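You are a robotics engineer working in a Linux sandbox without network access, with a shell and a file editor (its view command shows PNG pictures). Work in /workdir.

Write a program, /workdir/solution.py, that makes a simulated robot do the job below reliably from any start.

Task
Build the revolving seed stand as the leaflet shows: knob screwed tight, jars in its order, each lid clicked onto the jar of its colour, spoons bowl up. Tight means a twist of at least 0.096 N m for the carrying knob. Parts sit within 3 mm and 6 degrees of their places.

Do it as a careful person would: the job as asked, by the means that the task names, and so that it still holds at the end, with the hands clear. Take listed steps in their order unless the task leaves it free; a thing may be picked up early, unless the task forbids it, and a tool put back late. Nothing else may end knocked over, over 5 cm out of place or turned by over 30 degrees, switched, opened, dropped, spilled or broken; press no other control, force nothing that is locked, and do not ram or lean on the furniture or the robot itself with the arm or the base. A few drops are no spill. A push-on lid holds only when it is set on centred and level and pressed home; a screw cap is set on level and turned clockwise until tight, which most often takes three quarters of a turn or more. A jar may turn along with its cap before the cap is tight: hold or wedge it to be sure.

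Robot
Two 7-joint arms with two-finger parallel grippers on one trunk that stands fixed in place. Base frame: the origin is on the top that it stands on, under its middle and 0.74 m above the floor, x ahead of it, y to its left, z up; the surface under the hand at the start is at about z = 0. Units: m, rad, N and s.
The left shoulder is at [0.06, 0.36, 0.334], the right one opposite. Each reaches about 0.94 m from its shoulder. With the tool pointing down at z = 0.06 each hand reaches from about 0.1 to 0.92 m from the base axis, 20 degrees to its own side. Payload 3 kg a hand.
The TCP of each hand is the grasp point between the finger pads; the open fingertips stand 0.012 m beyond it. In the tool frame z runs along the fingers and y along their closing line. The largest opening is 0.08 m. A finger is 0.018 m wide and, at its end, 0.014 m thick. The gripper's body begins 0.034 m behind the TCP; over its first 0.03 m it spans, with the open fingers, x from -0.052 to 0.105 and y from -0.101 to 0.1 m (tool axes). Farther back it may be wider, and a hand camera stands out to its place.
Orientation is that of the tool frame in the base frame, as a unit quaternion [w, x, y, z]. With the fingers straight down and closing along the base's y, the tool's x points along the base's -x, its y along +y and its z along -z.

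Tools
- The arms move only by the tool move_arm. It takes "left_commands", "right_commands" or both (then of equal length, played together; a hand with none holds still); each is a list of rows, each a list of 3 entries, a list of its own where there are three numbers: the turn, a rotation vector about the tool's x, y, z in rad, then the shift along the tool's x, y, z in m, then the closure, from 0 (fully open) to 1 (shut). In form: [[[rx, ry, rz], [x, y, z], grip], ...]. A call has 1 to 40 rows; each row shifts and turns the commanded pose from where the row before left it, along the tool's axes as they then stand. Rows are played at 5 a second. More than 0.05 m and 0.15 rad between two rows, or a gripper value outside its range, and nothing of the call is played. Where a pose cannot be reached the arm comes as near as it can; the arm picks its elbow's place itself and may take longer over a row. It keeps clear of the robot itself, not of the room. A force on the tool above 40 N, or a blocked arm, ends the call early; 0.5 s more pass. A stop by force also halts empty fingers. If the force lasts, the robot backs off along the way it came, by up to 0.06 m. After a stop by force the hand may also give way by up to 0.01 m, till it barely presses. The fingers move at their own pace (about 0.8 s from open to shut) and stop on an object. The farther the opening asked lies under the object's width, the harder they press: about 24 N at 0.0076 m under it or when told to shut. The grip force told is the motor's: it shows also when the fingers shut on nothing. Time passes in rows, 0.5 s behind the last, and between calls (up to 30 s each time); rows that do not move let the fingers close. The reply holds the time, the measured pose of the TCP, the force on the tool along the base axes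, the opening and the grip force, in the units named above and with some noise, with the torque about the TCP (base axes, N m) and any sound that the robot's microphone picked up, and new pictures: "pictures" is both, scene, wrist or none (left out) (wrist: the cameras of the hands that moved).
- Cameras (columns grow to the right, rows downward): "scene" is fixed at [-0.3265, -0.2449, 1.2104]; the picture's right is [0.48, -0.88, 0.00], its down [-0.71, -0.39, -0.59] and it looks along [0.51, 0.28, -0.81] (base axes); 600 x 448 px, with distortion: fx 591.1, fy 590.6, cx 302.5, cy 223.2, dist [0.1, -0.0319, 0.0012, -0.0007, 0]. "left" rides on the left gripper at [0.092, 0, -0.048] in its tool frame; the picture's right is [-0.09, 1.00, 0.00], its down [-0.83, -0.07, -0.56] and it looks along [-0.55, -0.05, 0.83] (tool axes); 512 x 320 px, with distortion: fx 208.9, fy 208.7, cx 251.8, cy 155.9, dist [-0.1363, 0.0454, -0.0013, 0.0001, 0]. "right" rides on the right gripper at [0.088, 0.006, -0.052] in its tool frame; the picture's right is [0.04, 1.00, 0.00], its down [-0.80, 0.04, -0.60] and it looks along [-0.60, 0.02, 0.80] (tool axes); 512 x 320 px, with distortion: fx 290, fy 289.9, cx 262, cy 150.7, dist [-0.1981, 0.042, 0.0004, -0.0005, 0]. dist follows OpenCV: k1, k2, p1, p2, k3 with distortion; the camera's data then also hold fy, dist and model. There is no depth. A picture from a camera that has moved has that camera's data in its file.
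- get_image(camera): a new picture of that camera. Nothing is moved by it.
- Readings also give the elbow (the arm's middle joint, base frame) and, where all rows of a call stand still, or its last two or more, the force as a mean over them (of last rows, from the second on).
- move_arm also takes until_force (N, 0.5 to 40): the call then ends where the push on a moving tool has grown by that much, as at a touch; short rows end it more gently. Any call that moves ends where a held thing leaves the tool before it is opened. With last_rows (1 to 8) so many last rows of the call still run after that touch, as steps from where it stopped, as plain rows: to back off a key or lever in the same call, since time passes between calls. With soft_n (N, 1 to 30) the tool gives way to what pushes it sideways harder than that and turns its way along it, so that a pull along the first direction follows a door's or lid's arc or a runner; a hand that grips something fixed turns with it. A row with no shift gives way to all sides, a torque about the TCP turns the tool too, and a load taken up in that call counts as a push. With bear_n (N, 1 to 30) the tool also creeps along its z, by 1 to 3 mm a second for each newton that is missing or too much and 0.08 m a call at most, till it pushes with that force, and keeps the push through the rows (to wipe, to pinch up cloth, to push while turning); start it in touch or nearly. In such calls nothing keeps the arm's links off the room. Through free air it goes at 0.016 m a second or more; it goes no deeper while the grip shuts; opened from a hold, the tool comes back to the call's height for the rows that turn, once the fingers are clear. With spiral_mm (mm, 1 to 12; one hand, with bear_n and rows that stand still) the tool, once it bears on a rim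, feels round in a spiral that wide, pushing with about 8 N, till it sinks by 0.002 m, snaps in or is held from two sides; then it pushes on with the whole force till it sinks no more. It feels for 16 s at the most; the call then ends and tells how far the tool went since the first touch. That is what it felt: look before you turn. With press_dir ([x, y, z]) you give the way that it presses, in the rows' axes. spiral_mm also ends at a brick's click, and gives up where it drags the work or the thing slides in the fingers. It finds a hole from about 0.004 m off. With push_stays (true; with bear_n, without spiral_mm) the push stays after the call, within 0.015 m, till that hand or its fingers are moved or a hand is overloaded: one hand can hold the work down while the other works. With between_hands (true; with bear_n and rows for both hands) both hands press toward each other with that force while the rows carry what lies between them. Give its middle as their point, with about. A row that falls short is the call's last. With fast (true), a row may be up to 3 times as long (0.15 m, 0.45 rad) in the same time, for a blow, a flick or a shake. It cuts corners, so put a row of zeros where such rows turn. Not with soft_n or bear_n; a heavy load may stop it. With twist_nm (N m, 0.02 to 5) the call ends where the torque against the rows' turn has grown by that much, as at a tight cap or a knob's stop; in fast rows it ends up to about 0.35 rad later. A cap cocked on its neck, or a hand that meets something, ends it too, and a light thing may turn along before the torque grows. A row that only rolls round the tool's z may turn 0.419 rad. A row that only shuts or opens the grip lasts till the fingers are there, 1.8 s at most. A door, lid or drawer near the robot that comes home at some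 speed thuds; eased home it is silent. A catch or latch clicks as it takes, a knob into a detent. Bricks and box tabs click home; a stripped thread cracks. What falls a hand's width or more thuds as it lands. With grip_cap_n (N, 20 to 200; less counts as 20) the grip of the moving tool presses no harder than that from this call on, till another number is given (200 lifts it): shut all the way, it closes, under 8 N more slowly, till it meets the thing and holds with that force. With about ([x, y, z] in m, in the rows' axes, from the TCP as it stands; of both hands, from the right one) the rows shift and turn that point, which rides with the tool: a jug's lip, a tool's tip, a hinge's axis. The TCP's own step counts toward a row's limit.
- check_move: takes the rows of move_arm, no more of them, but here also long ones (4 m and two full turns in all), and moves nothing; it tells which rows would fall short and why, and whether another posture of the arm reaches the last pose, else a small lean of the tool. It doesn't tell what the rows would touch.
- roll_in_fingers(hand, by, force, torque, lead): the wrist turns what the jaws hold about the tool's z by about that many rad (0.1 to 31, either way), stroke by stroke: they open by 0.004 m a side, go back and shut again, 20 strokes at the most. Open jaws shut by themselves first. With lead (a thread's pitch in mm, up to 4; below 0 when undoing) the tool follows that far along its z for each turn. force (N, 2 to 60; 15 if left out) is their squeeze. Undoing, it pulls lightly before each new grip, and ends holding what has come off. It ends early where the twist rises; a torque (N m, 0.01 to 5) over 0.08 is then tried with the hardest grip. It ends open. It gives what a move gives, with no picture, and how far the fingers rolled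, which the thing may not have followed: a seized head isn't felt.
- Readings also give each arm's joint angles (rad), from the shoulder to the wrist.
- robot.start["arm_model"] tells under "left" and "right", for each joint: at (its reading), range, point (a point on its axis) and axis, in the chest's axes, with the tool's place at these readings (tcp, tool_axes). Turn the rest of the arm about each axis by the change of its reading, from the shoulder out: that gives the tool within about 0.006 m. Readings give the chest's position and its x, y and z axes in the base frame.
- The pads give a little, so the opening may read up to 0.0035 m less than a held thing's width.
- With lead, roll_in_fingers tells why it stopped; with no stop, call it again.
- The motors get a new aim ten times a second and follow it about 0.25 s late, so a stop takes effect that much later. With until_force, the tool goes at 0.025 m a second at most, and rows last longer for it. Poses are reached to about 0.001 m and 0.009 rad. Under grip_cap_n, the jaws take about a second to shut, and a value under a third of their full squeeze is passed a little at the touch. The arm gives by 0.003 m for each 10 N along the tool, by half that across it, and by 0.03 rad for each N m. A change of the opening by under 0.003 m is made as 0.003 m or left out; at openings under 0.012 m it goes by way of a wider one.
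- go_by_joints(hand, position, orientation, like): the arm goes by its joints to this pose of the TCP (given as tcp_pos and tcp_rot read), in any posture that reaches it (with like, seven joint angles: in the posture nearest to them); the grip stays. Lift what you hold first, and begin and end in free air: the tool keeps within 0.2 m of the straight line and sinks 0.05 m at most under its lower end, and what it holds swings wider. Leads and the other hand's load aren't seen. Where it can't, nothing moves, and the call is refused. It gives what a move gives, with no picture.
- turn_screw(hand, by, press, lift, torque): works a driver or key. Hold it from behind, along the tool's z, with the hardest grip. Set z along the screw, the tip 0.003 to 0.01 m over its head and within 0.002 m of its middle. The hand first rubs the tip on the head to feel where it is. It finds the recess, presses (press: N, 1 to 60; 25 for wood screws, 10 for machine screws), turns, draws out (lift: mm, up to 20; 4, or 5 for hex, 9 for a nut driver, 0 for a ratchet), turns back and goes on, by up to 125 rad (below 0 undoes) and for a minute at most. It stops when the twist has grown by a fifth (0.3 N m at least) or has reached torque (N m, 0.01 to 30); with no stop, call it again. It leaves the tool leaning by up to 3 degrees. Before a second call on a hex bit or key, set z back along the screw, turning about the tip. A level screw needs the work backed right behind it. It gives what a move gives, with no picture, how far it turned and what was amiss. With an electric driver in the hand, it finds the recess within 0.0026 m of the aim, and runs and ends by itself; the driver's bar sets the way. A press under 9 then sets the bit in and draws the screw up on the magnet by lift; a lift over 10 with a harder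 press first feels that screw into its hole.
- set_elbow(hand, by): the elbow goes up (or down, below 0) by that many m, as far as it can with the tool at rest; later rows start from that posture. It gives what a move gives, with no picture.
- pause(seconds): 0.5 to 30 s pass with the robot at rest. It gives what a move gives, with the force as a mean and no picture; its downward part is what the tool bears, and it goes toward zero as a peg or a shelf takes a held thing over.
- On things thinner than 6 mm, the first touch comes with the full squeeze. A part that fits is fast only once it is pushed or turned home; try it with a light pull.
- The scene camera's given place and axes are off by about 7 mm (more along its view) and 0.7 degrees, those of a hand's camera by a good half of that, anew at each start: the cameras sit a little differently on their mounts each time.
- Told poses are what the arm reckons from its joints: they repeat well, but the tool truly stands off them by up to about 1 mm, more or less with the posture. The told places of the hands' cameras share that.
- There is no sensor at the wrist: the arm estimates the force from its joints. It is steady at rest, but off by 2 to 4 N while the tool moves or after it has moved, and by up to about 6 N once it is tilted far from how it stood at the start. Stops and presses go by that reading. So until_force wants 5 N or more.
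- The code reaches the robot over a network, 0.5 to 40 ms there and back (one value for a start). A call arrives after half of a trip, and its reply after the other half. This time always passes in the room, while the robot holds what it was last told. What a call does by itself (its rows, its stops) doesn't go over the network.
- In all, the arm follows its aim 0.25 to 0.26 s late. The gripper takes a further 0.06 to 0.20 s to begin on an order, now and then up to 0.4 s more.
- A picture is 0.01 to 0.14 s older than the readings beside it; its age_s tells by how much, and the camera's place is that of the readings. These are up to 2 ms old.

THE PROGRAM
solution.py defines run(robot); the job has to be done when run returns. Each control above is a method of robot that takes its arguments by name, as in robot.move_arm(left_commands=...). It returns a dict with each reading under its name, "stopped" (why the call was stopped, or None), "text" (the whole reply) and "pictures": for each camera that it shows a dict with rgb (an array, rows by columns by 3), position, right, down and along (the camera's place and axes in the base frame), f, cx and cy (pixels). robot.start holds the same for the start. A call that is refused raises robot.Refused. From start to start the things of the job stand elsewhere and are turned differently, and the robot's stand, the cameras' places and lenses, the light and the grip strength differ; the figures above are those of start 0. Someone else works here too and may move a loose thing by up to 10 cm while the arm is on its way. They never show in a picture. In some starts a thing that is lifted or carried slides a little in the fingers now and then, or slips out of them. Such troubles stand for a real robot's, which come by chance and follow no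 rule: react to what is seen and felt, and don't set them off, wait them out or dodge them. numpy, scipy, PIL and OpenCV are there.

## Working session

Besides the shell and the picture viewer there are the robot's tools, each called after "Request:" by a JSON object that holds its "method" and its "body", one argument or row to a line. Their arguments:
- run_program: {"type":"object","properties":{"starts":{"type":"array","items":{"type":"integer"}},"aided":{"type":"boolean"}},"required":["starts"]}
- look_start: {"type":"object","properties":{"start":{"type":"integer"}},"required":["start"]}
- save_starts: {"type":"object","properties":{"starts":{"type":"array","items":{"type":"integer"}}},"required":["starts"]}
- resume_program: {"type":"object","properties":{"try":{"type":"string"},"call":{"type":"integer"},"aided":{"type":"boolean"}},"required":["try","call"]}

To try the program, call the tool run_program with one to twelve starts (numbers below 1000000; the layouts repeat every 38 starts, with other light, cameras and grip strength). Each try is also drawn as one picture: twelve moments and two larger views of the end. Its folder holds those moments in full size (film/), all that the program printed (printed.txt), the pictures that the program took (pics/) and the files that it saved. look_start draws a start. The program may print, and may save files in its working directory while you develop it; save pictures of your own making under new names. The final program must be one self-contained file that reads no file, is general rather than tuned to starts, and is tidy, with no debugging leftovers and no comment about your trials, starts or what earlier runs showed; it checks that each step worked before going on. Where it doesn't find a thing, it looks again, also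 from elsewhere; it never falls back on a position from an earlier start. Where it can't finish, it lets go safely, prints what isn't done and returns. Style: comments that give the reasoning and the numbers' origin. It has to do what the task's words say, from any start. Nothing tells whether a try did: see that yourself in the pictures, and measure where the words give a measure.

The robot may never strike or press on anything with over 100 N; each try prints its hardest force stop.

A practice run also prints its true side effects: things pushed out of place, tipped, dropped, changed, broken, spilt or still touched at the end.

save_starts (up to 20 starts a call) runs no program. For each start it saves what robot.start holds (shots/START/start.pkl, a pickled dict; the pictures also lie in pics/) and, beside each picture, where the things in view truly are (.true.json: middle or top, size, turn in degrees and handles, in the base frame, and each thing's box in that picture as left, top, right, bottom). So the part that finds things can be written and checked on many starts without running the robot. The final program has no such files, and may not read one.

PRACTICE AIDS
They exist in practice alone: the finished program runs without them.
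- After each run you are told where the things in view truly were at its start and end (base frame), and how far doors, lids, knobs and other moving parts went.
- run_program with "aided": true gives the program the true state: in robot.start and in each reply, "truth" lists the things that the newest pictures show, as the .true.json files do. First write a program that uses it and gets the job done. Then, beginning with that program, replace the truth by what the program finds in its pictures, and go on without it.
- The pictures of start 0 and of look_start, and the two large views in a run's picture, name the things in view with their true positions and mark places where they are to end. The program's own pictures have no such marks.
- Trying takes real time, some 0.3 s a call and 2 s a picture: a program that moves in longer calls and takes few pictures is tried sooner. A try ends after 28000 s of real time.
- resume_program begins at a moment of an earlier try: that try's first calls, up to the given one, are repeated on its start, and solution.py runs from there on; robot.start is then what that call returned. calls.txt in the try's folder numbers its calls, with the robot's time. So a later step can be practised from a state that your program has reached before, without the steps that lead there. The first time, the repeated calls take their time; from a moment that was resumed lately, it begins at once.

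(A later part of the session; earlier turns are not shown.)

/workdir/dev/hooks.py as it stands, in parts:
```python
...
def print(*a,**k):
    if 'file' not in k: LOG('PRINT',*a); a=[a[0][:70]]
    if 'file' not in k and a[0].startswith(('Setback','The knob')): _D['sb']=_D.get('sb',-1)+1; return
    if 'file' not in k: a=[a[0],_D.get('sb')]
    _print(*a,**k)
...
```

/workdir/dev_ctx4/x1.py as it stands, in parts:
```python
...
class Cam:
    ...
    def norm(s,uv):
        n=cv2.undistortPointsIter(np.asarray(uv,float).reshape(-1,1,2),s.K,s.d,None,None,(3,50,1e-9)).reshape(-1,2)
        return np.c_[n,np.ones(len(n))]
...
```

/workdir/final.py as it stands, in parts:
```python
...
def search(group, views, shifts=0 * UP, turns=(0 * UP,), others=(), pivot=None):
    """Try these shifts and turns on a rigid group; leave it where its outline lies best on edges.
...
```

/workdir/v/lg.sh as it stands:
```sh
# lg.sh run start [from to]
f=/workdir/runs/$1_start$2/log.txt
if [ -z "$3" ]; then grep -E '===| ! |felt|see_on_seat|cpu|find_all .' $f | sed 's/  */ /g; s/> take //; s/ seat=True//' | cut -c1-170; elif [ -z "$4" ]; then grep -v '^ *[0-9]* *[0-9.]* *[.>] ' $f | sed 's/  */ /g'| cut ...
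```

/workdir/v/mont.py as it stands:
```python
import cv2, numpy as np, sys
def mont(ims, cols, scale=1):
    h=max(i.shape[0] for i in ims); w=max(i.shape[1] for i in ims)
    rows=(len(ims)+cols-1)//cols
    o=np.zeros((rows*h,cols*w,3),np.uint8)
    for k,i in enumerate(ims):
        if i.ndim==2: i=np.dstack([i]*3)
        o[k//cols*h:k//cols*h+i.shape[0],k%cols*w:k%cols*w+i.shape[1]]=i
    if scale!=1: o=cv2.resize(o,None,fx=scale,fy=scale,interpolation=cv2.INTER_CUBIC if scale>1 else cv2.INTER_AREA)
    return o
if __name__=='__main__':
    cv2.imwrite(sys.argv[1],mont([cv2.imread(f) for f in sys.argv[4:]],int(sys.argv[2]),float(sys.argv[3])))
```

View /tmp/s.png

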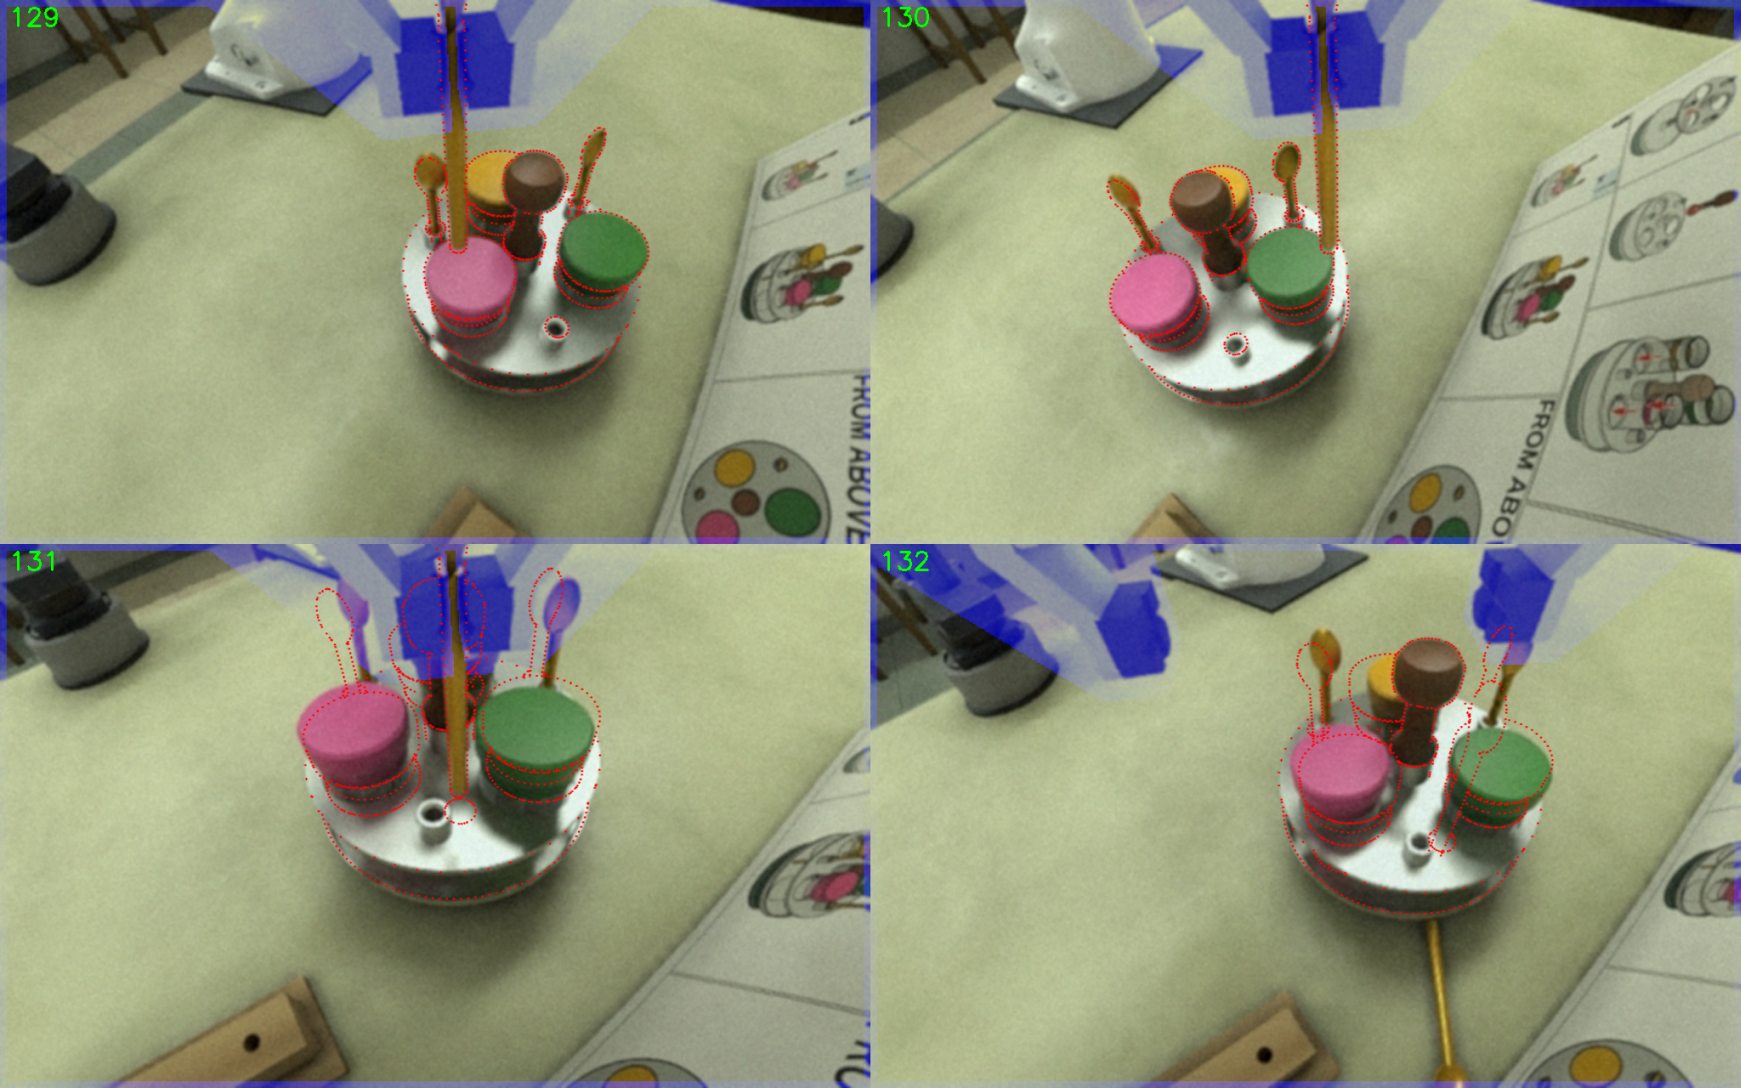

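```bash
cd /workdir && for s in 32 35; do echo == $s; sh v/lg.sh 034 $s | grep -E ' ! |===|cpu' | grep -v go_by | cut -c1-140; done
```

```text
== 32
 144 97.3 === bearing left [ 66.8 -89.1 16.5 -0. 0.7] -> [364.2 84.6 32.8 -2.4 0.7]
 230 194.3 === dish left [294.7 424.7 20. -0.8 0.7] -> [364.3 84.8 46.4 -0. 0.7]
 290 259.7 === sleeve left [214. 149.6 15.9 -1.6 0.4] -> [362.6 85.4 60.4 0.3 0.4]
 352 319.7 === plate left [475.2 209.6 17.1 0.8 0. ] -> [362.8 85. 76.6 0.5 0. ]
1005 466.1 === knob right [108.6 68.9 15.2 1.5 0. ] -> [183. 15. 15.2 -0.5 0. ] seat=False
1066 517.2 === knob left [185.1 20.9 16.3 -3.7 0.8] -> [381. 333. 47.2 -3.9 -0.7] seat=False
1078 537.3 ! take the left arm out of reach score 0.54 knob[225.4 -1.9 11.9]t86.0 err[-0.5 0.6 0.3]T85
1142 576.7 === knob left [184. 21.3 16.3 -3.7 0.8] -> [381. 333. 47.2 -3.9 -0.7] seat=False
1187 638.9 === knob left [377.6 335.5 48. 0.8 0. ] -> [361.7 85.2 127.8 0.8 0. ]
1195 649.6 ! see_part the knob isn't where it was score 0.0 knob[377.6 344.5 -0. ]t0.0 err[61.6 49.5 0.2]T0
1262 699.1 === knob left [316.2 295.3 48. -0. 0.7] -> [378. 306. 48. -0.3 0.7] seat=False
1305 747.0 === knob left [378.2 305.8 48. 0.8 0. ] -> [362.1 85.3 127.8 0.8 0. ]
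1463 1017.8 === green jar left [468.4 45.5 57. 0.3 0. ] -> [406. 83.4 86.3 0.1 0. ]
1511 1064.1 === pink jar left [280. 187.4 57. -0.3 0.4] -> [340.3 47.7 86.3 -2.1 0.4]
1548 1106.9 ! drive_home the pink jar isn't seen on the stand score 0.14 pink jar[339. 42.6 32.5]t0.6 err[ 3.6 7.6 -17.1]T46
1610 1176.2 ! advance the pink jar wasn't found score 0.14 spoon 3[516.2 21. 8. ]t0.7 err[249.7 59.3 0.6]T2
1664 1247.9 === pink jar left [335. 44.1 82.7 -2. 0. ] -> [339.3 48.8 86.3 -2. 0. ]
1667 1255.4 ! see_part the pink jar isn't where it was score 0.0 pink jar[345.9 38.2 25.7]t1.9 err[ 10.5 2.2 -23.9]T46
1730 1341.5 ! advance the pink jar wasn't found score 0.17 spoon 3[ 438.6 -108.5 8. ]t0.5 err[172.9 -70.2 0.6]T2
1791 1427.9 ! advance the pink jar wasn't found score 0.14 spoon 3[516.5 20.9 8. ]t0.6 err[250. 59.1 0.6]T2
1843 1481.9 === pink jar left [335.2 43.9 83. -2. 0. ] -> [339.4 48.8 86.3 -2. 0. ]
1846 1489.4 ! see_part the pink jar isn't where it was score 0.0 pink jar[344.9 50.4 26.1]t2.1 err[ 9.5 14.3 -23.6]T46
1849 1496.5 < cpu 272
== 35
 83 86.5 === bearing right [265.8 167.3 16.5 -0.8 0.7] -> [330.8 -24.4 32.8 0. 0.7]
 190 204.3 === dish left [467.2 143.6 19.9 1.8 0.7] -> [329.3 -24.2 46.4 0.5 0.7]
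 243 245.0 === sleeve right [201.2 120.1 15. 0. 0. ] -> [329.7 -24.2 59.5 -0.5 0. ]
 316 300.3 === plate left [413.3 374.4 17. 1. 0. ] -> [329.4 -24.4 76.6 0.3 0. ]
 374 344.0 ! advance no hand can go on with the knob score 0.61 plate[330. -24.2 60.1]t0.1 err[ 0. -0.2 1.5]T0
 454 386.4 === knob right [124.5 241.1 16.2 2.3 -0.4] -> [357. 237. 16.2 0.8 -0.4] seat=False
 467 401.3 ! take the right arm out of reach score 0.59 knob[144. 260.6 11.9]t86.0 err[-1.9 0.9 -0.9]T86
 552 449.1 === knob right [124.2 241.3 16.2 2.3 -0.4] -> [357. 237. 16.2 0.8 -0.4] seat=False
 666 512.5 === knob right [347.9 253.1 16.5 2.4 0.6] -> [357. 237. 48.3 1.8 -0.8] seat=False
 724 582.7 === knob right [358.3 234.2 48. 0. 0. ] -> [329.7 -24.9 127.8 1.3 0. ]
 850 816.8 ! screw the knob has left the spindle score 0.66 knob[329.3 -22. 103.4]t0.3 err[-0.7 1.8 0.4]T0
 891 860.9 === knob left [330.4 -26.5 128.1 0.5 0. ] -> [329.6 -24.3 127.8 0.5 0. ]
 984 924.0 === green jar left [ 235.3 -342.4 57. 0.5 0.4] -> [321. -66.1 86.3 -1.8 0.4]
 985 924.0 ! take the left arm finds no clear way score 0.65 knob[330.1 -23.5 79.8]t0.1 err[-0. 0.5 0. ]T0
1046 961.4 === green jar left [ 235.5 -341.8 57. 0.5 0.4] -> [321.3 -66.7 86.3 -1.8 0.4]
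1047 961.4 ! take the left arm finds no clear way score 0.15 spoon 3[531.2 -46.4 8. ]t1.1 err[ 81. 122. -0.8]T2
1112 999.1 === green jar left [ 234.8 -342.4 57. 0.8 0.7] -> [321.2 -67. 86.3 -1.8 0.7]
1154 1048.3 ! drive_home the green jar isn't seen on the stand score 0.21 green jar[318.6 -69.9 50.8]t1.8 err[3.1 5.3 1.2]T32
1224 1142.1 ! advance the green jar wasn't found score 0.07 spoon 3[543.7 -25.7 8. ]t0.7 err[ 92.3 143.7 -0.8]T2
1288 1223.8 ! advance the green jar wasn't found score 0.17 spoon 3[566.5 -39.6 7.9]t1.2 err[116. 128.5 -0.9]T2
1288 1223.8 < cpu 146
```

```bash
cd /workdir && sh v/lg.sh 034 32 1520 1541 | grep -v check | cut -c1-170; echo;  sh v/lg.sh 034 35 1121 1146 | grep -v check | cut -c1-170
```

```text
1521 1084.0 . l 25 [382.6 21.9 200.9] F [-0. -0. -2.] M -0.07 w 40.5 25.2 
1522 1084.0 . pic 108
1524 1086.5 . l 10 [298.1 74.3 200.3] F [ 0. -1. -1.] M -0.13 w 40.5 24.6 
1525 1086.5 . pic 109
1527 1087.7 . l 3 [340.1 47.8 200.6] F [ 0. 0. -1.] M -0.09 w 40.5 24.9 
1527 1087.7 < see_stand 0.68 foot[362.6 84.1 0. ]t0.1 err[-0.4 0.2 -0.1]T0 plate yaw -1.6 t0.2 [ 0.04 0.11 59.75]
1529 1090.1 . l 2 [340.1 47.8 200.5] F [ 0. 0. -1.] M -0.09 w 40.5 25.0 
1530 1093.6 . l 15 {uf7} [336.8 42.5 129. ] F [-0. -0. -1.] M 0.3 w 40.3 25.1 
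1530 1093.6 > see_load [-29.56 0.14 53.5 ] [ 0.58 -0. -0.81]
1531 1093.6 . pic 110
1531 1093.6 < see_load 0.45 [-28.04 -0.23 52.39] [ 0.58 0. -0.81] pink jar[340.4 49.2 76.7]t0.2 err[-2.5 -2.9 -3.9]T13
1532 1094.8 . l 3 {uf7} [336.3 41.1 118.6] F [ 0. -0. -2.] M 0.26 w 40.3 24.4 
1533 1096.9 . l 8 {uf7} [336.2 40.3 109.9] F [-1. -0. -1.] M 0.05 w 40.3 24.9 
1533 1096.9 < start miss [-0.3 -0.7 28.3]
1534 1098.1 . l 9 {uf10} [335.8 39. 108.3] F [ 0. -2. 1.] M -0.07 w 40.3 25.6 stopped in row 4 (left hand): touch
1535 1099.4 . l 28 {uf7} [336.1 39.2 108.4] F [-1. -0. 1.] M -0.1 w 40.3 24.8 stopped in row 4 (left hand): touch
1536 1100.2 . l 1 [336.1 40. 108.4] F [-1. -2. 1.] M -0.13 w 40.3 24.9 
1536 1100.2 < lower felt 26.7
1537 1101.1 . l 1 [336. 39.9 107.5] F [-0. 0. -0.] M 0.05 w 49.2 0.0 
1538 1102.8 . l 6 [336. 40.1 168.7] F [ 0. -0. -1.] M -0.02 w 49.2 0.1 

1121 1016.1 . l 1 [ 235.7 -341.5 56.8] F [ 1. 0. -0.] M 0.0 w 58.8 0.1 
1122 1016.8 . l 1 [ 236.6 -341.1 57.7] F [ 0. 0. -1.] M -0.05 w 58.8 0.1 
1123 1018.4 . l 1 [ 236.8 -340.2 57.8] F [ 1. 0. -0.] M 0.05 w 40.9 24.9 
1124 1020.1 . l 6 [ 237.2 -339.8 92.1] F [ 1. 0. -2.] M 0.06 w 40.9 24.8 
1124 1020.1 > see_load [-37.1 -0. 43.78] [ 0.66 0. -0.75]
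1125 1020.1 . pic 123
1125 1020.1 < see_load 0.67 [-38.83 -0.07 42.36] [ 0.7 0. -0.71] green jar[ 238.3 -338.8 34.3]t3.6 err[0.9 0.8 0.6]T0
1127 1025.5 . l 24 [370.4 -76.4 206.6] F [-1. 2. -0.] M -0.1 w 40.9 25.8 
1128 1025.5 . pic 124
1130 1028.0 . l 10 [272.2 -56.7 206.6] F [ 0. -0. 0.] M 0.27 w 40.9 24.5 
1131 1028.0 . pic 125
1133 1029.2 . l 3 [321.6 -66.9 207.1] F [ 0. 1. -1.] M 0.02 w 40.9 25.0 
1133 1029.2 < see_stand 0.63 foot[329.4 -23.8 -0.3]t0.2 err[-0.6 0. -0.4]T0 plate yaw -101.8 t0.7 [ 0.29 -0.54 60.12]
1135 1031.6 . l 2 [321.2 -66.8 207. ] F [ 0. 1. -0.] M 0.03 w 40.9 25.0 
1136 1035.1 . l 15 {uf7} [320.6 -68.3 133. ] F [ 0. 1. -0.] M 0.1 w 40.9 25.0 
1136 1035.1 > see_load [-38.83 -0.07 42.36] [ 0.7 0. -0.71]
1137 1035.1 . pic 126
1137 1035.1 < see_load 0.57 [-39.14 -0.05 42.35] [ 0.7 0. -0.71] green jar[321.2 -66.2 75. ]t0.4 err[ 0. -1.3 -0.6]T4
1138 1036.0 . l 2 {uf7} [320.9 -68.5 124.5] F [0. 2. 0.] M 0.11 w 40.9 24.9 
1139 1038.3 . l 8 {uf7} [320.6 -68.4 118.2] F [1. 1. 2.] M 0.11 w 40.9 25.1 stopped in row 8 (left hand): touch
1139 1038.3 < start miss [-0.1 -0.1 30.9]
1140 1039.5 . l 9 {uf10} [320.5 -69.7 117.3] F [ 0. -0. 2.] M 0.0 w 41.2 24.9 stopped in row 3 (left hand): touch
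1141 1040.8 . l 30 {uf7} [320.7 -69. 117.6] F [ 0. -0. 1.] M -0.04 w 41.2 25.0 stopped in row 4 (left hand): touch
1142 1041.5 . l 1 [321. -68.4 117.7] F [-0. -0. 1.] M -0.02 w 41.2 25.3 
1142 1041.5 < lower felt 30.4
1143 1042.4 . l 1 [321. -68.3 117.6] F [0. 0. 0.] M -0.02 w 50.1 0.0 
1144 1044.1 . l 6 [321.1 -67.9 177. ] F [0. 1. 0.] M 0.03 w 50.1 0.1 
```

```bash
cd /workdir && sh v/lg.sh 034 35 835 851 | grep -v check | cut -c1-150; echo; sh v/lg.sh 034 35 984 985 | cut -c1-260;  sh v/lg.sh 034 35 463 467 | cut -c1-200; grep -A0 "out of reach" runs/034_start{3,32,35}/log.txt | grep ' \. ' | sed 's/  */ /g' | cut -c1-330
```

```text
 835 784.0 . r 1 [329.3 -23.7 119.2] F [ 1. -0. 0.] M 0.1 w 38.1 0.0 
 836 785.1 . r 1 [329. -23.5 119.3] F [ 0. -0. 0.] M 0.12 w 29.7 19.2 
 837 789.0 . r 17 {'twist_nm': 0.2} [328.8 -23.6 118.7] F [ 1. -0. 4.] M 0.15 w 29.7 19.2 
 838 789.9 . r 1 [328.9 -23.6 117.8] F [2. 0. 1.] M 0.14 w 37.8 0.0 
 839 793.8 . r 17 [329.2 -23.4 117.8] F [2. 1. 0.] M 0.12 w 37.8 0.2 
 840 794.5 . r 1 [329.3 -23.8 118.8] F [ 2. 0. -0.] M 0.21 w 37.8 0.1 
 841 795.6 . r 1 [328.9 -23.7 118.7] F [ 1. 1. -0.] M 0.22 w 29.7 19.3 
 842 799.5 . r 17 {'twist_nm': 0.2} [328.8 -23.3 118. ] F [ 1. -1. 3.] M -0.07 w 29.7 19.1 
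 843 800.4 . r 1 [328.8 -23.4 116.7] F [ 2. -0. 0.] M -0.2 w 37.8 0.0 
 844 804.3 . r 17 [329. -23. 116.2] F [ 2. -0. 1.] M 0.08 w 37.8 0.0 
 845 805.0 . r 1 [328.9 -23.2 117.8] F [2. 0. 1.] M 0.18 w 37.8 0.1 
 846 805.9 . r 1 [329. -23.3 117.8] F [2. 0. 1.] M 0.18 w 30.0 19.9 
 847 810.0 . r 17 {'twist_nm': 0.2} [329. -23.8 116.9] F [ 2. -0. 4.] M 0.16 w 30.0 20.4 
 848 811.4 . r 1 [329. -23.9 116. ] F [1. 0. 0.] M 0.14 w 38.1 0.1 
 849 815.3 . r 17 [328.7 -23.6 116. ] F [1. 1. 0.] M 0.02 w 38.1 0.0 
 850 816.8 . r 1 [328.3 -24.2 113.3] F [ 3. -1. -4.] M 0.17 w 22.1 19.5 
 850 816.8 ! screw the knob has left the spindle score 0.66 knob[329.3 -22. 103.4]t0.3 err[-0.7 1.8 0.4]T0
 850 816.8 PRINT Setback: the knob has left the spindle.
 851 818.2 . r 1 [328.6 -24.2 113.3] F [ 2. -0. -1.] M 0.13 w 31.4 0.1 

 984 924.0 > take === green jar left [ 235.3 -342.4 57. 0.5 0.4] -> [321. -66.1 86.3 -1.8 0.4] seat=True
 985 924.0 check left hand would fall short: row 23 (row 23: the arm would meet the other arm; short by 0.011 m and 0.0 rad; no clear posture reaches the last pose from here; it does with the tool tur
 985 924.0 ! take the left arm finds no clear way score 0.65 knob[330.1 -23.5 79.8]t0.1 err[-0. 0.5 0. ]T0
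 985 924.0 PRINT Setback: the left arm finds no clear way.
 463 399.6 . pic 60
 465 400.5 . r 2 [124.1 240.9 75.8] F [ 3. 1. -0.] M 0.14 w 75.9 0.0 
 466 400.5 . pic 61
 466 400.5 < see_part 0.59 knob[144. 260.6 11.9]t86.0 err[-1.9 0.9 -0.9]T86
 467 401.3 . r 1 [123.1 241.9 71.8] F [ 2. -1. 1.] M 0.14 w 75.9 0.0 right hand out of reach, approached as far as the arm can: row 1 (row 1: the arm would meet the robot's body; short by 0.004 m and 
 467 401.3 ! take the right arm out of reach score 0.59 knob[144. 260.6 11.9]t86.0 err[-1.9 0.9 -0.9]T86
 467 401.3 PRINT Setback: the right arm out of reach.
runs/034_start3/log.txt:1216 1181.1 . r 10 {'until_force': 7} [302.8 228.7 123.9] F [ 0. 0. -1.] M 0.04 w 46.1 38.2 right hand out of reach, approached as far as the arm can: row 10 (row 10: the arm would meet the other arm; short by 0.005 m and 0.0 rad)
runs/034_start32/log.txt:1078 537.3 . l 11 {'until_force': 7} [184.4 20.8 29.5] F [-3. 1. 0.] M 0.52 w 46.9 0.0 left hand out of reach, approached as far as the arm can: row 8 (row 8: joint 6 at its end (1 is at the shoulder); short by 0.005 m and 0.0 rad)
runs/034_start35/log.txt: 467 401.3 . r 1 [123.1 241.9 71.8] F [ 2. -1. 1.] M 0.14 w 75.9 0.0 right hand out of reach, approached as far as the arm can: row 1 (row 1: the arm would meet the robot's body; short by 0.004 m and 0.0 rad)
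```

```bash
cd /workdir && sh v/lg.sh 034 3 1450 1458 | grep -v check | cut -c1-250; sh v/lg.sh 034 3 1458 1553 | grep -E ' < | ! ' | cut -c1-250; sh v/lg.sh 034 3 1660 1740 | grep -E ' < | ! ' | cut -c1-250; ls runs/034_start3 runs/034_start3/film
```

```text
1450 1379.0 . r 1 [488.3 -67.2 130.4] F [ 0. 0. -0.] M 0.07 w 23.9 0.0 
1451 1381.7 . r 11 {uf7} [488.6 -67.9 78.2] F [-1. 0. -1.] M 0.13 w 23.9 0.0 
1452 1382.7 . r 1 [488.9 -67.8 79.6] F [-1. -0. 2.] M 0.0 w 5.1 38.0 
1453 1384.4 . r 6 [488.6 -67.4 113.3] F [ 0. -0. -2.] M 0.07 w 5.1 37.6 
1453 1384.4 > see_load [-0.36 0.02 72.34] [ 0. -0. -1.]
1454 1384.4 . pic 147
1454 1384.4 < see_load 0.56 [-0.41 0.48 72.39] [-0.01 -0.01 -1. ] spoon 1[488.2 -67.1 41.4]t0.5 err[-0.5 0.2 -0.1]T1
1456 1387.8 . r 23 [387.2 145.7 259.9] F [ 0. 0. -1.] M 0.0 w 0.0 29.1 heard: thud | stopped in row 15 (right hand): the held thing left the tool; the commanded pose is now the measured one
1456 1387.8 ! approach the spoon 1 slipped out of the fingers score 0.56 spoon 1[488.2 -67.1 41.4]t0.5 err[-0.5 0.2 -0.1]T1
1456 1387.8 PRINT Setback: the spoon 1 slipped out of the fingers.
1457 1388.8 . r 1 [387.3 145.9 259.5] F [ 1. -0. -1.] M -0.04 w 10.0 0.0 
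1458 1390.5 . r 6 [387.6 145.2 320.2] F [ 1. 1. -1.] M -0.07 w 10.0 0.1 
1492 1422.8 < see_on_seat False 0.07 spoon 1[324.8 269.4 62.7]t1.6 err[-10.5 115.2 111.1]T90
1492 1422.8 < see_stand 0.57 foot[345.9 222.1 1.6]t0.2 err[ 0.9 -0.7 1.6]T0 plate yaw -69.2 t0.3 [ 0.6 0.3 58.59]
1492 1422.8 < sight spoon 1 0 [(0.47, [497.0, -17.0]), (0.37, [505.0, 35.0])]
1492 1422.8 < sight spoon 1 1.6 [(0.13, [288.0, 188.0]), (0.22, [337.0, 142.0]), (0.11, [289.0, 189.0]), (0.21, [339.0, 146.0])]
1492 1422.8 < sight spoon 3 1.6 [(0.13, [288.0, 188.0]), (0.22, [337.0, 142.0]), (0.11, [289.0, 189.0]), (0.21, [339.0, 146.0])]
1492 1422.8 < find_all spoon 3[388.2 136.8 3.2]t90.0 err[ 1.5 -11.3 0.7]T90
1506 1447.9 < sight spoon 1 0 [(0.33, [502.0, -14.0])]
1506 1447.9 < see_tumbled spoon 1[502.6 -14.3 7.8]t0.5 err[3.1 2.7 0.3]T4
1520 1465.7 < sight spoon 3 1.6 [(0.35, [336.0, 154.0]), (0.15, [405.0, 469.0])]
1520 1465.7 < see_tumbled spoon 3[386.1 162.7 3.2]t90.0 err[-0.1 0.9 0.7]T90
1665 1580.7 < see_on_seat True 0.43 spoon 2[399. 214. 30.4]t1.3 err[ 0.8 -0.2 1.3]T1
1665 1580.7 < see_stand 0.51 foot[346.8 222.1 2. ]t0.3 err[ 1.8 -0.7 2.4]T0 plate yaw -68.2 t0.1 [ 0.05 0.23 58.72]
1667 1591.5 ! advance no hand can go on with the spoon 3 score 0.51 knob[346.8 222.5 80.5]t0.2 err[ 1.8 -0.4 1.2]T0
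1699 1617.6 < see_on_seat False 0.07 spoon 3[316.7 183.2 59.9]t2.4 err[-19.1 32.3 108.4]T90
1699 1617.6 < see_stand 0.54 foot[346.2 222. 1.8]t0.3 err[ 1.1 -0.8 1.8]T0 plate yaw -67.4 t0.3 [ 0.23 0.34 58.58]
1699 1617.6 < find_all spoon 3[389.2 145.6 3.2]t90.0 err[ 2.2 -7.5 0.7]T90
1701 1629.6 ! advance no hand can go on with the spoon 3 score 0.17 spoon 3[512.6 329.6 3.2]t90.0 err[ 84. 156.1 -77.3]T1
1733 1657.1 < see_on_seat False 0.06 spoon 3[316. 182.5 49.9]t2.5 err[-18.3 30.9 98.3]T90
1733 1657.1 < see_stand 0.55 foot[346.2 222. 1.8]t0.3 err[ 1.1 -0.7 1.8]T0 plate yaw -67.3 t0.4 [ 0.35 0.28 58.5 ]
1733 1657.1 < find_all spoon 3[388.8 144.9 3.2]t90.0 err[ 1.8 -7.9 0.7]T90
1735 1670.1 ! advance no hand can go on with the spoon 3 score 0.06 spoon 3[450.4 290.7 3.2]t90.0 err[ 51. 24.7 -77.3]T1
runs/034_start3:
calls.txt
film
film.png
log.pkl
log.txt
pics
printed.txt
solution.py

runs/034_start3/film:
00_0s.png
01_54s.png
02_105s.png
03_173s.png
04_273s.png
05_427s.png
06_597s.png
07_818s.png
08_1013s.png
09_1258s.png
10_1473s.png
11_1752s.png
```

```bash
cd /workdir && sh v/lg.sh 034 35 740 850 | grep -E "r 17 \{|start" | cut -c1-150; sh v/lg.sh 034 35 891 940 | grep -E "l 17 \{|w 3[78]|PRINT" | cut -c1-120 | tail -12
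```

```text
 756 616.9 < start miss [-0.2 0.4 8.7]
 758 621.5 . r 17 {'bear_n': 8} [329.1 -23.6 134.4] F [ 1. -1. 6.] M 0.02 w 28.6 25.1 
 763 632.6 . r 17 {'bear_n': 8} [329.2 -23.7 133.4] F [-4. -5. 13.] M -0.1 w 29.4 18.7 
 768 643.5 . r 17 {'bear_n': 8} [328.9 -23.4 131.7] F [-0. -1. 5.] M 0.01 w 30.0 19.2 
 773 654.5 . r 17 {'bear_n': 8} [328.8 -23.4 129.9] F [ 0. -3. 10.] M 0.11 w 29.7 18.5 
 779 666.1 . r 17 {'bear_n': 8} [329.2 -23.5 129.3] F [-0. -3. 9.] M 0.08 w 29.7 20.0 
 784 677.5 . r 17 {'bear_n': 8} [328.9 -23.3 127.8] F [-1. -3. 8.] M 0.08 w 30.0 19.8 
 790 691.7 . r 17 {'twist_nm': 0.2} [328.9 -23.3 126.9] F [ 2. -1. 4.] M 0.19 w 29.7 20.2 
 797 703.6 . r 17 {'twist_nm': 0.2} [328.6 -23.1 126.2] F [ 0. -1. 5.] M -0.03 w 30.0 20.0 
 802 714.7 . r 17 {'twist_nm': 0.2} [328.9 -23.5 125.5] F [ 1. -1. 4.] M 0.26 w 30.0 19.5 
 807 727.2 . r 17 {'twist_nm': 0.2} [328.4 -23.2 124.3] F [1. 2. 3.] M 0.07 w 29.4 18.6 
 812 735.8 . r 17 {'twist_nm': 0.2} [328.8 -23.4 124. ] F [ 2. -1. -0.] M 0.01 w 30.0 18.2 stopped in row 3 (right hand): the torque grew by the amoun
 817 744.5 . r 17 {'twist_nm': 0.2} [329. -23.4 122.7] F [ 1. -1. 4.] M -0.15 w 30.0 20.5 
 821 756.3 . r 17 {'twist_nm': 0.2} [328.6 -23.6 121.3] F [ 1. -1. 4.] M 0.16 w 29.7 19.1 
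 826 766.9 . r 17 {'twist_nm': 0.2} [329. -23.6 120.3] F [ 0. -2. 3.] M 0.01 w 29.7 19.6 
 831 777.3 . r 17 {'twist_nm': 0.2} [328.9 -23.3 119.5] F [ 0. -1. 4.] M 0.04 w 30.0 20.1 
 837 789.0 . r 17 {'twist_nm': 0.2} [328.8 -23.6 118.7] F [ 1. -0. 4.] M 0.15 w 29.7 19.2 
 842 799.5 . r 17 {'twist_nm': 0.2} [328.8 -23.3 118. ] F [ 1. -1. 3.] M -0.07 w 29.7 19.1 
 847 810.0 . r 17 {'twist_nm': 0.2} [329. -23.8 116.9] F [ 2. -0. 4.] M 0.16 w 30.0 20.4 
 921 896.7 . l 1 [330.2 -23.8 128.1] F [ 0. -1. -1.] M 0.04 w 38.1 0.1 
 922 897.6 . l 2 [330.4 -23.6 127.9] F [-0. -1. -1.] M -0.05 w 38.1 0.1 
 924 899.7 . l 17 {'twist_nm': 0.2} [330.7 -23.5 127.9] F [ 1. 0. -0.] M -0.06 w 28.8 19.5 stopped in row 2 (left hand):
 926 901.3 . l 1 [330.7 -23.6 127.8] F [-0. -0. -2.] M 0.11 w 38.1 0.2 
 927 902.0 . l 1 [330.7 -23.5 127.7] F [-1. 0. -1.] M 0.0 w 38.1 0.0 
 929 904.1 . l 17 {'twist_nm': 0.2} [331. -23.3 127.7] F [0. 2. 0.] M -0.04 w 29.1 20.5 stopped in row 2 (left hand): th
 931 905.7 . l 1 [331.1 -23.4 127.6] F [-0. 0. 1.] M -0.11 w 38.1 0.1 
 932 906.6 . l 2 [331.1 -23.3 127.4] F [-0. -0. 0.] M 0.27 w 38.1 0.1 
 934 908.5 . l 17 {'twist_nm': 0.2} [331.3 -23.1 127.5] F [ 0. -0. -0.] M 0.03 w 29.4 20.3 stopped in row 2 (left hand):
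 936 910.1 . l 1 [331.4 -23.2 127.3] F [-1. -0. -0.] M 0.03 w 38.4 0.2 
 937 910.8 . l 1 {'grip_cap_n': 200} [331.4 -23.2 127.4] F [-0. -0. -0.] M 0.0 w 38.4 0.0 
 937 910.8 PRINT The knob is tight: it bore 0.30 N m.
```

```bash
cd /workdir && python3 - <<'E'
import cv2,glob,sys
sys.path.insert(0,'v')
from mont import mont
ims=[cv2.imread(sorted(glob.glob(f'runs/034_start{s}/film/*'))[-1]) for s in (3,37,22,32)]
print([i.shape for i in ims])
cv2.imwrite('/tmp/s.png',mont(ims,2,1.0))
E
sh v/lg.sh 034 3 1665 1668 | cut -c1-300; sh v/lg.sh 034 37 1305 1322 | grep -v ' \. ' | cut -c1-300
```

```text
[(400, 640, 3), (400, 640, 3), (400, 640, 3), (400, 640, 3)]
1665 1580.7 . l 3 [400.4 213.4 161.2] F [-0. -1. -2.] M -0.07 w 79.6 0.0 
1665 1580.7 < see_on_seat True 0.43 spoon 2[399. 214. 30.4]t1.3 err[ 0.8 -0.2 1.3]T1
1665 1580.7 < see_stand 0.51 foot[346.8 222.1 2. ]t0.3 err[ 1.8 -0.7 2.4]T0 plate yaw -68.2 t0.1 [ 0.05 0.23 58.72]
1667 1591.5 . l 38 [255.5 560.8 380.1] F [ 0. -0. -2.] M -0.07 w 79.6 0.1 
1667 1591.5 ! advance no hand can go on with the spoon 3 score 0.51 knob[346.8 222.5 80.5]t0.2 err[ 1.8 -0.4 1.2]T0
1667 1591.5 PRINT Setback: no hand can go on with the spoon 3.
1305 1292.6 < see_on_seat False 0.2 spoon 3[474.9 70.6 77.6]t3.0 err[-40.8 46.9 126.1]T90
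1305 1292.6 < see_stand 0.52 foot[433.1 104.7 0. ]t0.1 err[0.2 0.7 0.1]T0 plate yaw 7.3 t0.3 [-0.39 0.04 59.8 ]
1305 1292.6 < sight spoon 3 1.6 [(0.29, [517.0, 23.0]), (0.13, [524.0, 10.0])]
1305 1292.6 < find_all 
1319 1313.7 < sight spoon 3 1.6 [(0.48, [520.0, 23.0]), (0.21, [470.0, 216.0])]
1319 1313.7 < see_tumbled spoon 3[485.1 60.7 3.2]t90.0 err[ 1.7 -1.8 0.9]T90
1321 1320.4 ! advance no hand can go on with the spoon 3 score 0.03 spoon 3[476.5 8.6 8.2]t0.4 err[-41.2 -16.1 56.9]T90
1321 1320.4 PRINT Setback: no hand can go on with the spoon 3.
```

View /tmp/s.png

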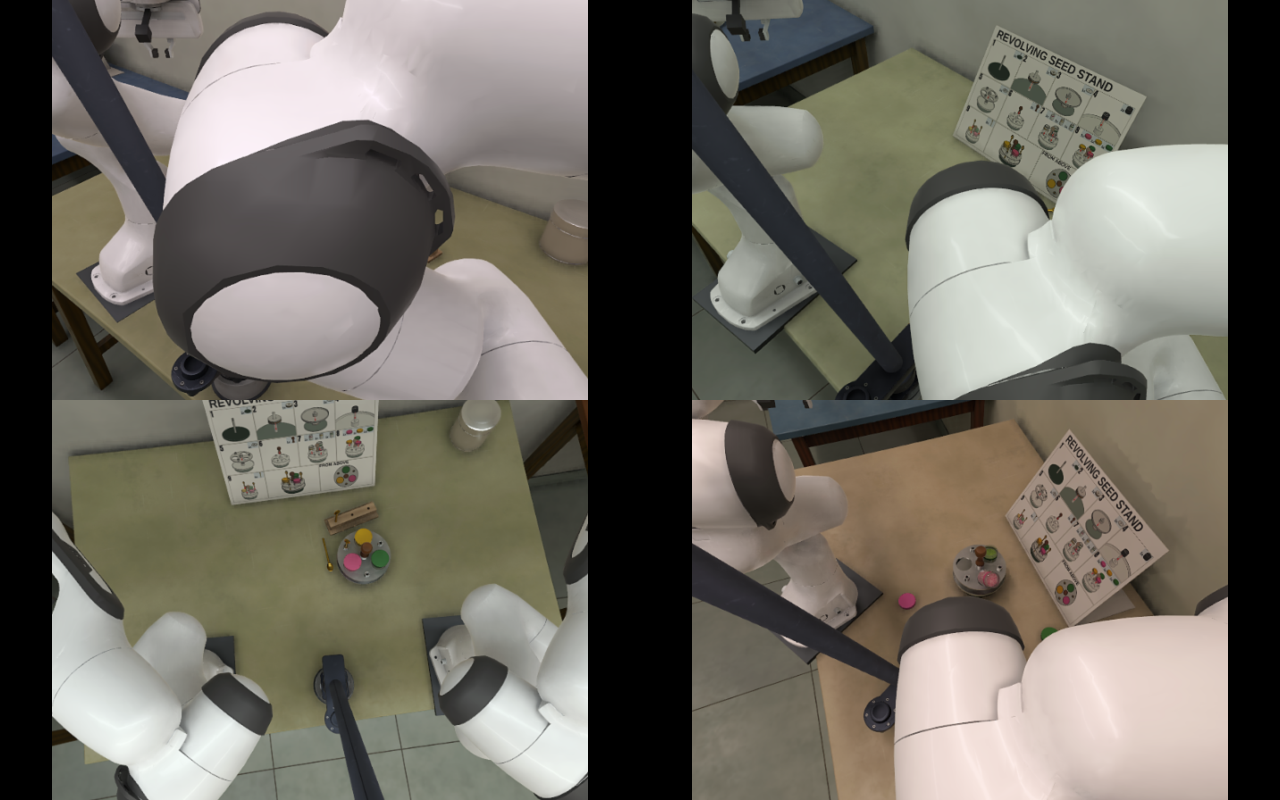

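```bash
cd /workdir
grep -h "slipped out" runs/0*/log.txt | grep ' ! ' | sed 's/  */ /g' | cut -c1-80; python3 - <<'E'
import re,glob,collections,numpy as np
np.set_printoptions(precision=1,suppress=True,linewidth=200)
D=collections.defaultdict(list)
for f in sorted(glob.glob('runs/02[789]*/log.txt')+glob.glob('runs/03*/log.txt')):
    prev=None
    for l in open(f):
        if '> see_load' in l: prev=[np.array(x.split(),float) for x in re.findall(r'\[([^\]]*)\]',l)]
        if '< see_load' in l and 'err' in l:
            a=[np.array(x.split(),float) for x in re.findall(r'\[([^\]]*)\]',l)]
            n=re.search(r'\] ([a-z ]+\d?)\[',l).group(1); k=[w for w in n.split() if w in('jar','lid','spoon','knob','dish','plate','bearing','sleeve','foot')][0]
            t=float(re.search(r'\]t([\d.]+)',l).group(1)); T=float(re.search(r'\]T(\d+)',l).group(1)); sc=float(l.split('see_load')[1].split()[0])
            D[k].append((np.hypot(*a[3][:2]),a[3][2],t-T,np.degrees(np.linalg.norm(a[1]-prev[1])),np.linalg.norm(a[0]-prev[0]),sc,f[5:-8],l.split()[0],T))
for k,v in D.items():
    A=np.array([x[:6] for x in v]); print(k,len(v),'med',np.median(abs(A),0),'p90',np.percentile(abs(A),90,axis=0))
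    for x in v:
        if x[0]>2 or abs(x[2])>3.5 or x[3]>5 or x[4]>4: print('    ',np.array(x[:6]),x[6:])
E
```

```text
 303 324.4 ! advance the sleeve slipped out of the fingers score 0.48 sleeve[174
1772 1672.2 ! approach the spoon 1 slipped out of the fingers score 0.65 spoon 1
1456 1387.8 ! approach the spoon 1 slipped out of the fingers score 0.56 spoon 1
jar 64 med [0.9 0.6 0.4 0.6 0.8 0.6] p90 [2.5 1.7 2.6 2.4 2.7 0.7]
     [ 2.3 -0.   1.9  1.7  2.1  0.4] ('027_start5', '870', 0.0)
     [0.5 4.2 5.2 5.2 2.6 0.4] ('027_start7', '792', 0.0)
     [ 1.3  4.2 -4.   0.6  1.3  0.5] ('027_start7', '805', 5.0)
     [11.1 -0.2 -2.5  3.1  3.3  0.7] ('028_start1', '828', 90.0)
     [ 3.  -0.2  0.1  0.6  3.5  0.4] ('028_start7', '1361', 0.0)
     [6.  1.8 1.1 0.8 2.4 0.5] ('034_start22', '1115', 0.0)
     [6.4 3.6 2.5 2.9 3.1 0.3] ('034_start22', '1127', 1.0)
     [1.3 0.5 0.2 1.1 7.2 0.6] ('034_start22', '1197', 0.0)
     [2.6 3.3 2.4 2.4 3.8 0.7] ('034_start3', '870', 0.0)
     [ 6.9 -4.9 14.9 14.4  9.5  0.5] ('034_start32', '1519', 0.0)
     [  3.8  -3.9 -12.8   0.    1.9   0.5] ('034_start32', '1531', 13.0)
     [1.2 0.6 3.6 3.2 2.2 0.7] ('034_start35', '1125', 0.0)
     [ 1.3 -0.6 -3.6  0.   0.3  0.6] ('034_start35', '1137', 4.0)
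bearing 25 med [0.8 0.3 1.8 2.1 0.7 0.7] p90 [1.8 0.9 4.1 4.1 1.1 0.8]
     [2.2 0.8 0.5 0.  0.3 0.6] ('027_start5', '186', 0.0)
     [2.3 0.2 1.5 1.3 0.8 0.6] ('027_start5', '263', 0.0)
     [1.8 0.9 5.6 7.7 1.3 0.6] ('027_start5', '276', 2.0)
     [0.6 0.5 4.1 3.7 1.2 0.7] ('027_start7', '100', 0.0)
     [0.8 0.2 5.8 5.7 0.7 0.6] ('034_start3', '179', 0.0)
     [0.9 0.5 4.1 4.1 0.3 0.7] ('034_start37', '151', 0.0)
dish 22 med [1.1 0.5 0.6 0.6 0.6 0.7] p90 [2.3 0.9 0.9 1.  1.4 0.8]
     [2.7 0.7 0.1 0.  0.9 0.8] ('027_start5', '341', 0.0)
     [2.4 0.5 1.  0.6 0.4 0.7] ('027_start5', '348', 0.0)
     [2.7 0.5 0.9 1.  0.9 0.7] ('034_start3', '311', 0.0)
sleeve 26 med [0.7 0.4 0.7 0.6 0.3 0.6] p90 [1.2 0.8 2.  1.7 1.  0.7]
     [0.8 0.1 4.2 4.4 1.6 0.5] ('034_start22', '503', 0.0)
     [ 1.2  0.7 -3.9  0.   0.4  0.5] ('034_start22', '515', 4.0)
plate 22 med [0.5 1.7 0.5 0.6 0.9 0.6] p90 [1.3 2.3 1.  1.1 1.7 0.8]
     [2.2 2.6 0.5 0.6 1.7 0.8] ('027_start5', '456', 0.0)
     [ 2.1  3.  -0.3  1.   0.6  0.7] ('027_start5', '463', 1.0)
knob 44 med [1.3 0.5 0.5 0.6 0.9 0.7] p90 [2.  1.1 2.3 2.5 2.5 0.7]
     [ 2.3  1.4 -0.7  0.6  0.3  0.7] ('027_start5', '573', 1.0)
     [ 2.1 -0.3 -0.1  0.6  1.   0.6] ('028_start1', '588', 1.0)
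     [ 9.   1.1 -1.   0.   2.8  0.3] ('034_start22', '673', 87.0)
     [ 1.6 -3.1 -3.4  4.1  4.1  0.7] ('034_start35', '684', 85.0)
     [ 2.  -0.1  0.5  0.6  1.4  0.7] ('034_start37', '526', 0.0)
     [2.2 0.2 0.2 0.  0.2 0.6] ('034_start37', '538', 0.0)
lid 52 med [0.7 0.4 1.  1.1 0.5 0.5] p90 [1.4 1.  1.8 1.7 1.  0.6]
     [2.1 0.3 1.  0.8 0.7 0.4] ('027_start5', '958', 0.0)
     [3.1 0.3 0.7 0.8 1.  0.6] ('029_start15', '84', 0.0)
     [1.4 1.  3.6 3.6 1.1 0.5] ('034_start3', '1374', 0.0)
     [ 0.4  1.9 -5.8  0.   0.   0.1] ('034_start3', '1386', 6.0)
spoon 61 med [1.  0.5 0.6 0.8 1.1 0.6] p90 [1.9 1.5 1.5 1.7 3.2 0.7]
     [2.2 0.6 0.9 0.  1.  0.6] ('027_start7', '1279', 0.0)
     [ 3.   0.1 -1.5  1.7  1.7  0.6] ('028_start1', '1923', 90.0)
     [5.3 0.3 0.5 0.  3.7 0.7] ('028_start7', '1769', 90.0)
     [ 2.   0.4 -0.4  1.7  1.9  0.5] ('028_start7', '2087', 90.0)
     [ 0.7  1.8 -4.5  3.   3.9  0.5] ('034_start22', '1471', 8.0)
     [ 2.6 -0.1  0.7  1.3  0.6  0.5] ('034_start37', '1111', 0.0)
     [2.  0.1 0.2 0.6 0.6 0.7] ('034_start37', '1185', 0.0)
foot 3 med [0.6 0.3 0.4 0.  0.5 0.5] p90 [4.5 0.3 0.7 0.8 0.7 0.5]
     [5.5 0.3 0.8 1.  0.8 0.4] ('034_start22', '133', 0.0)
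```

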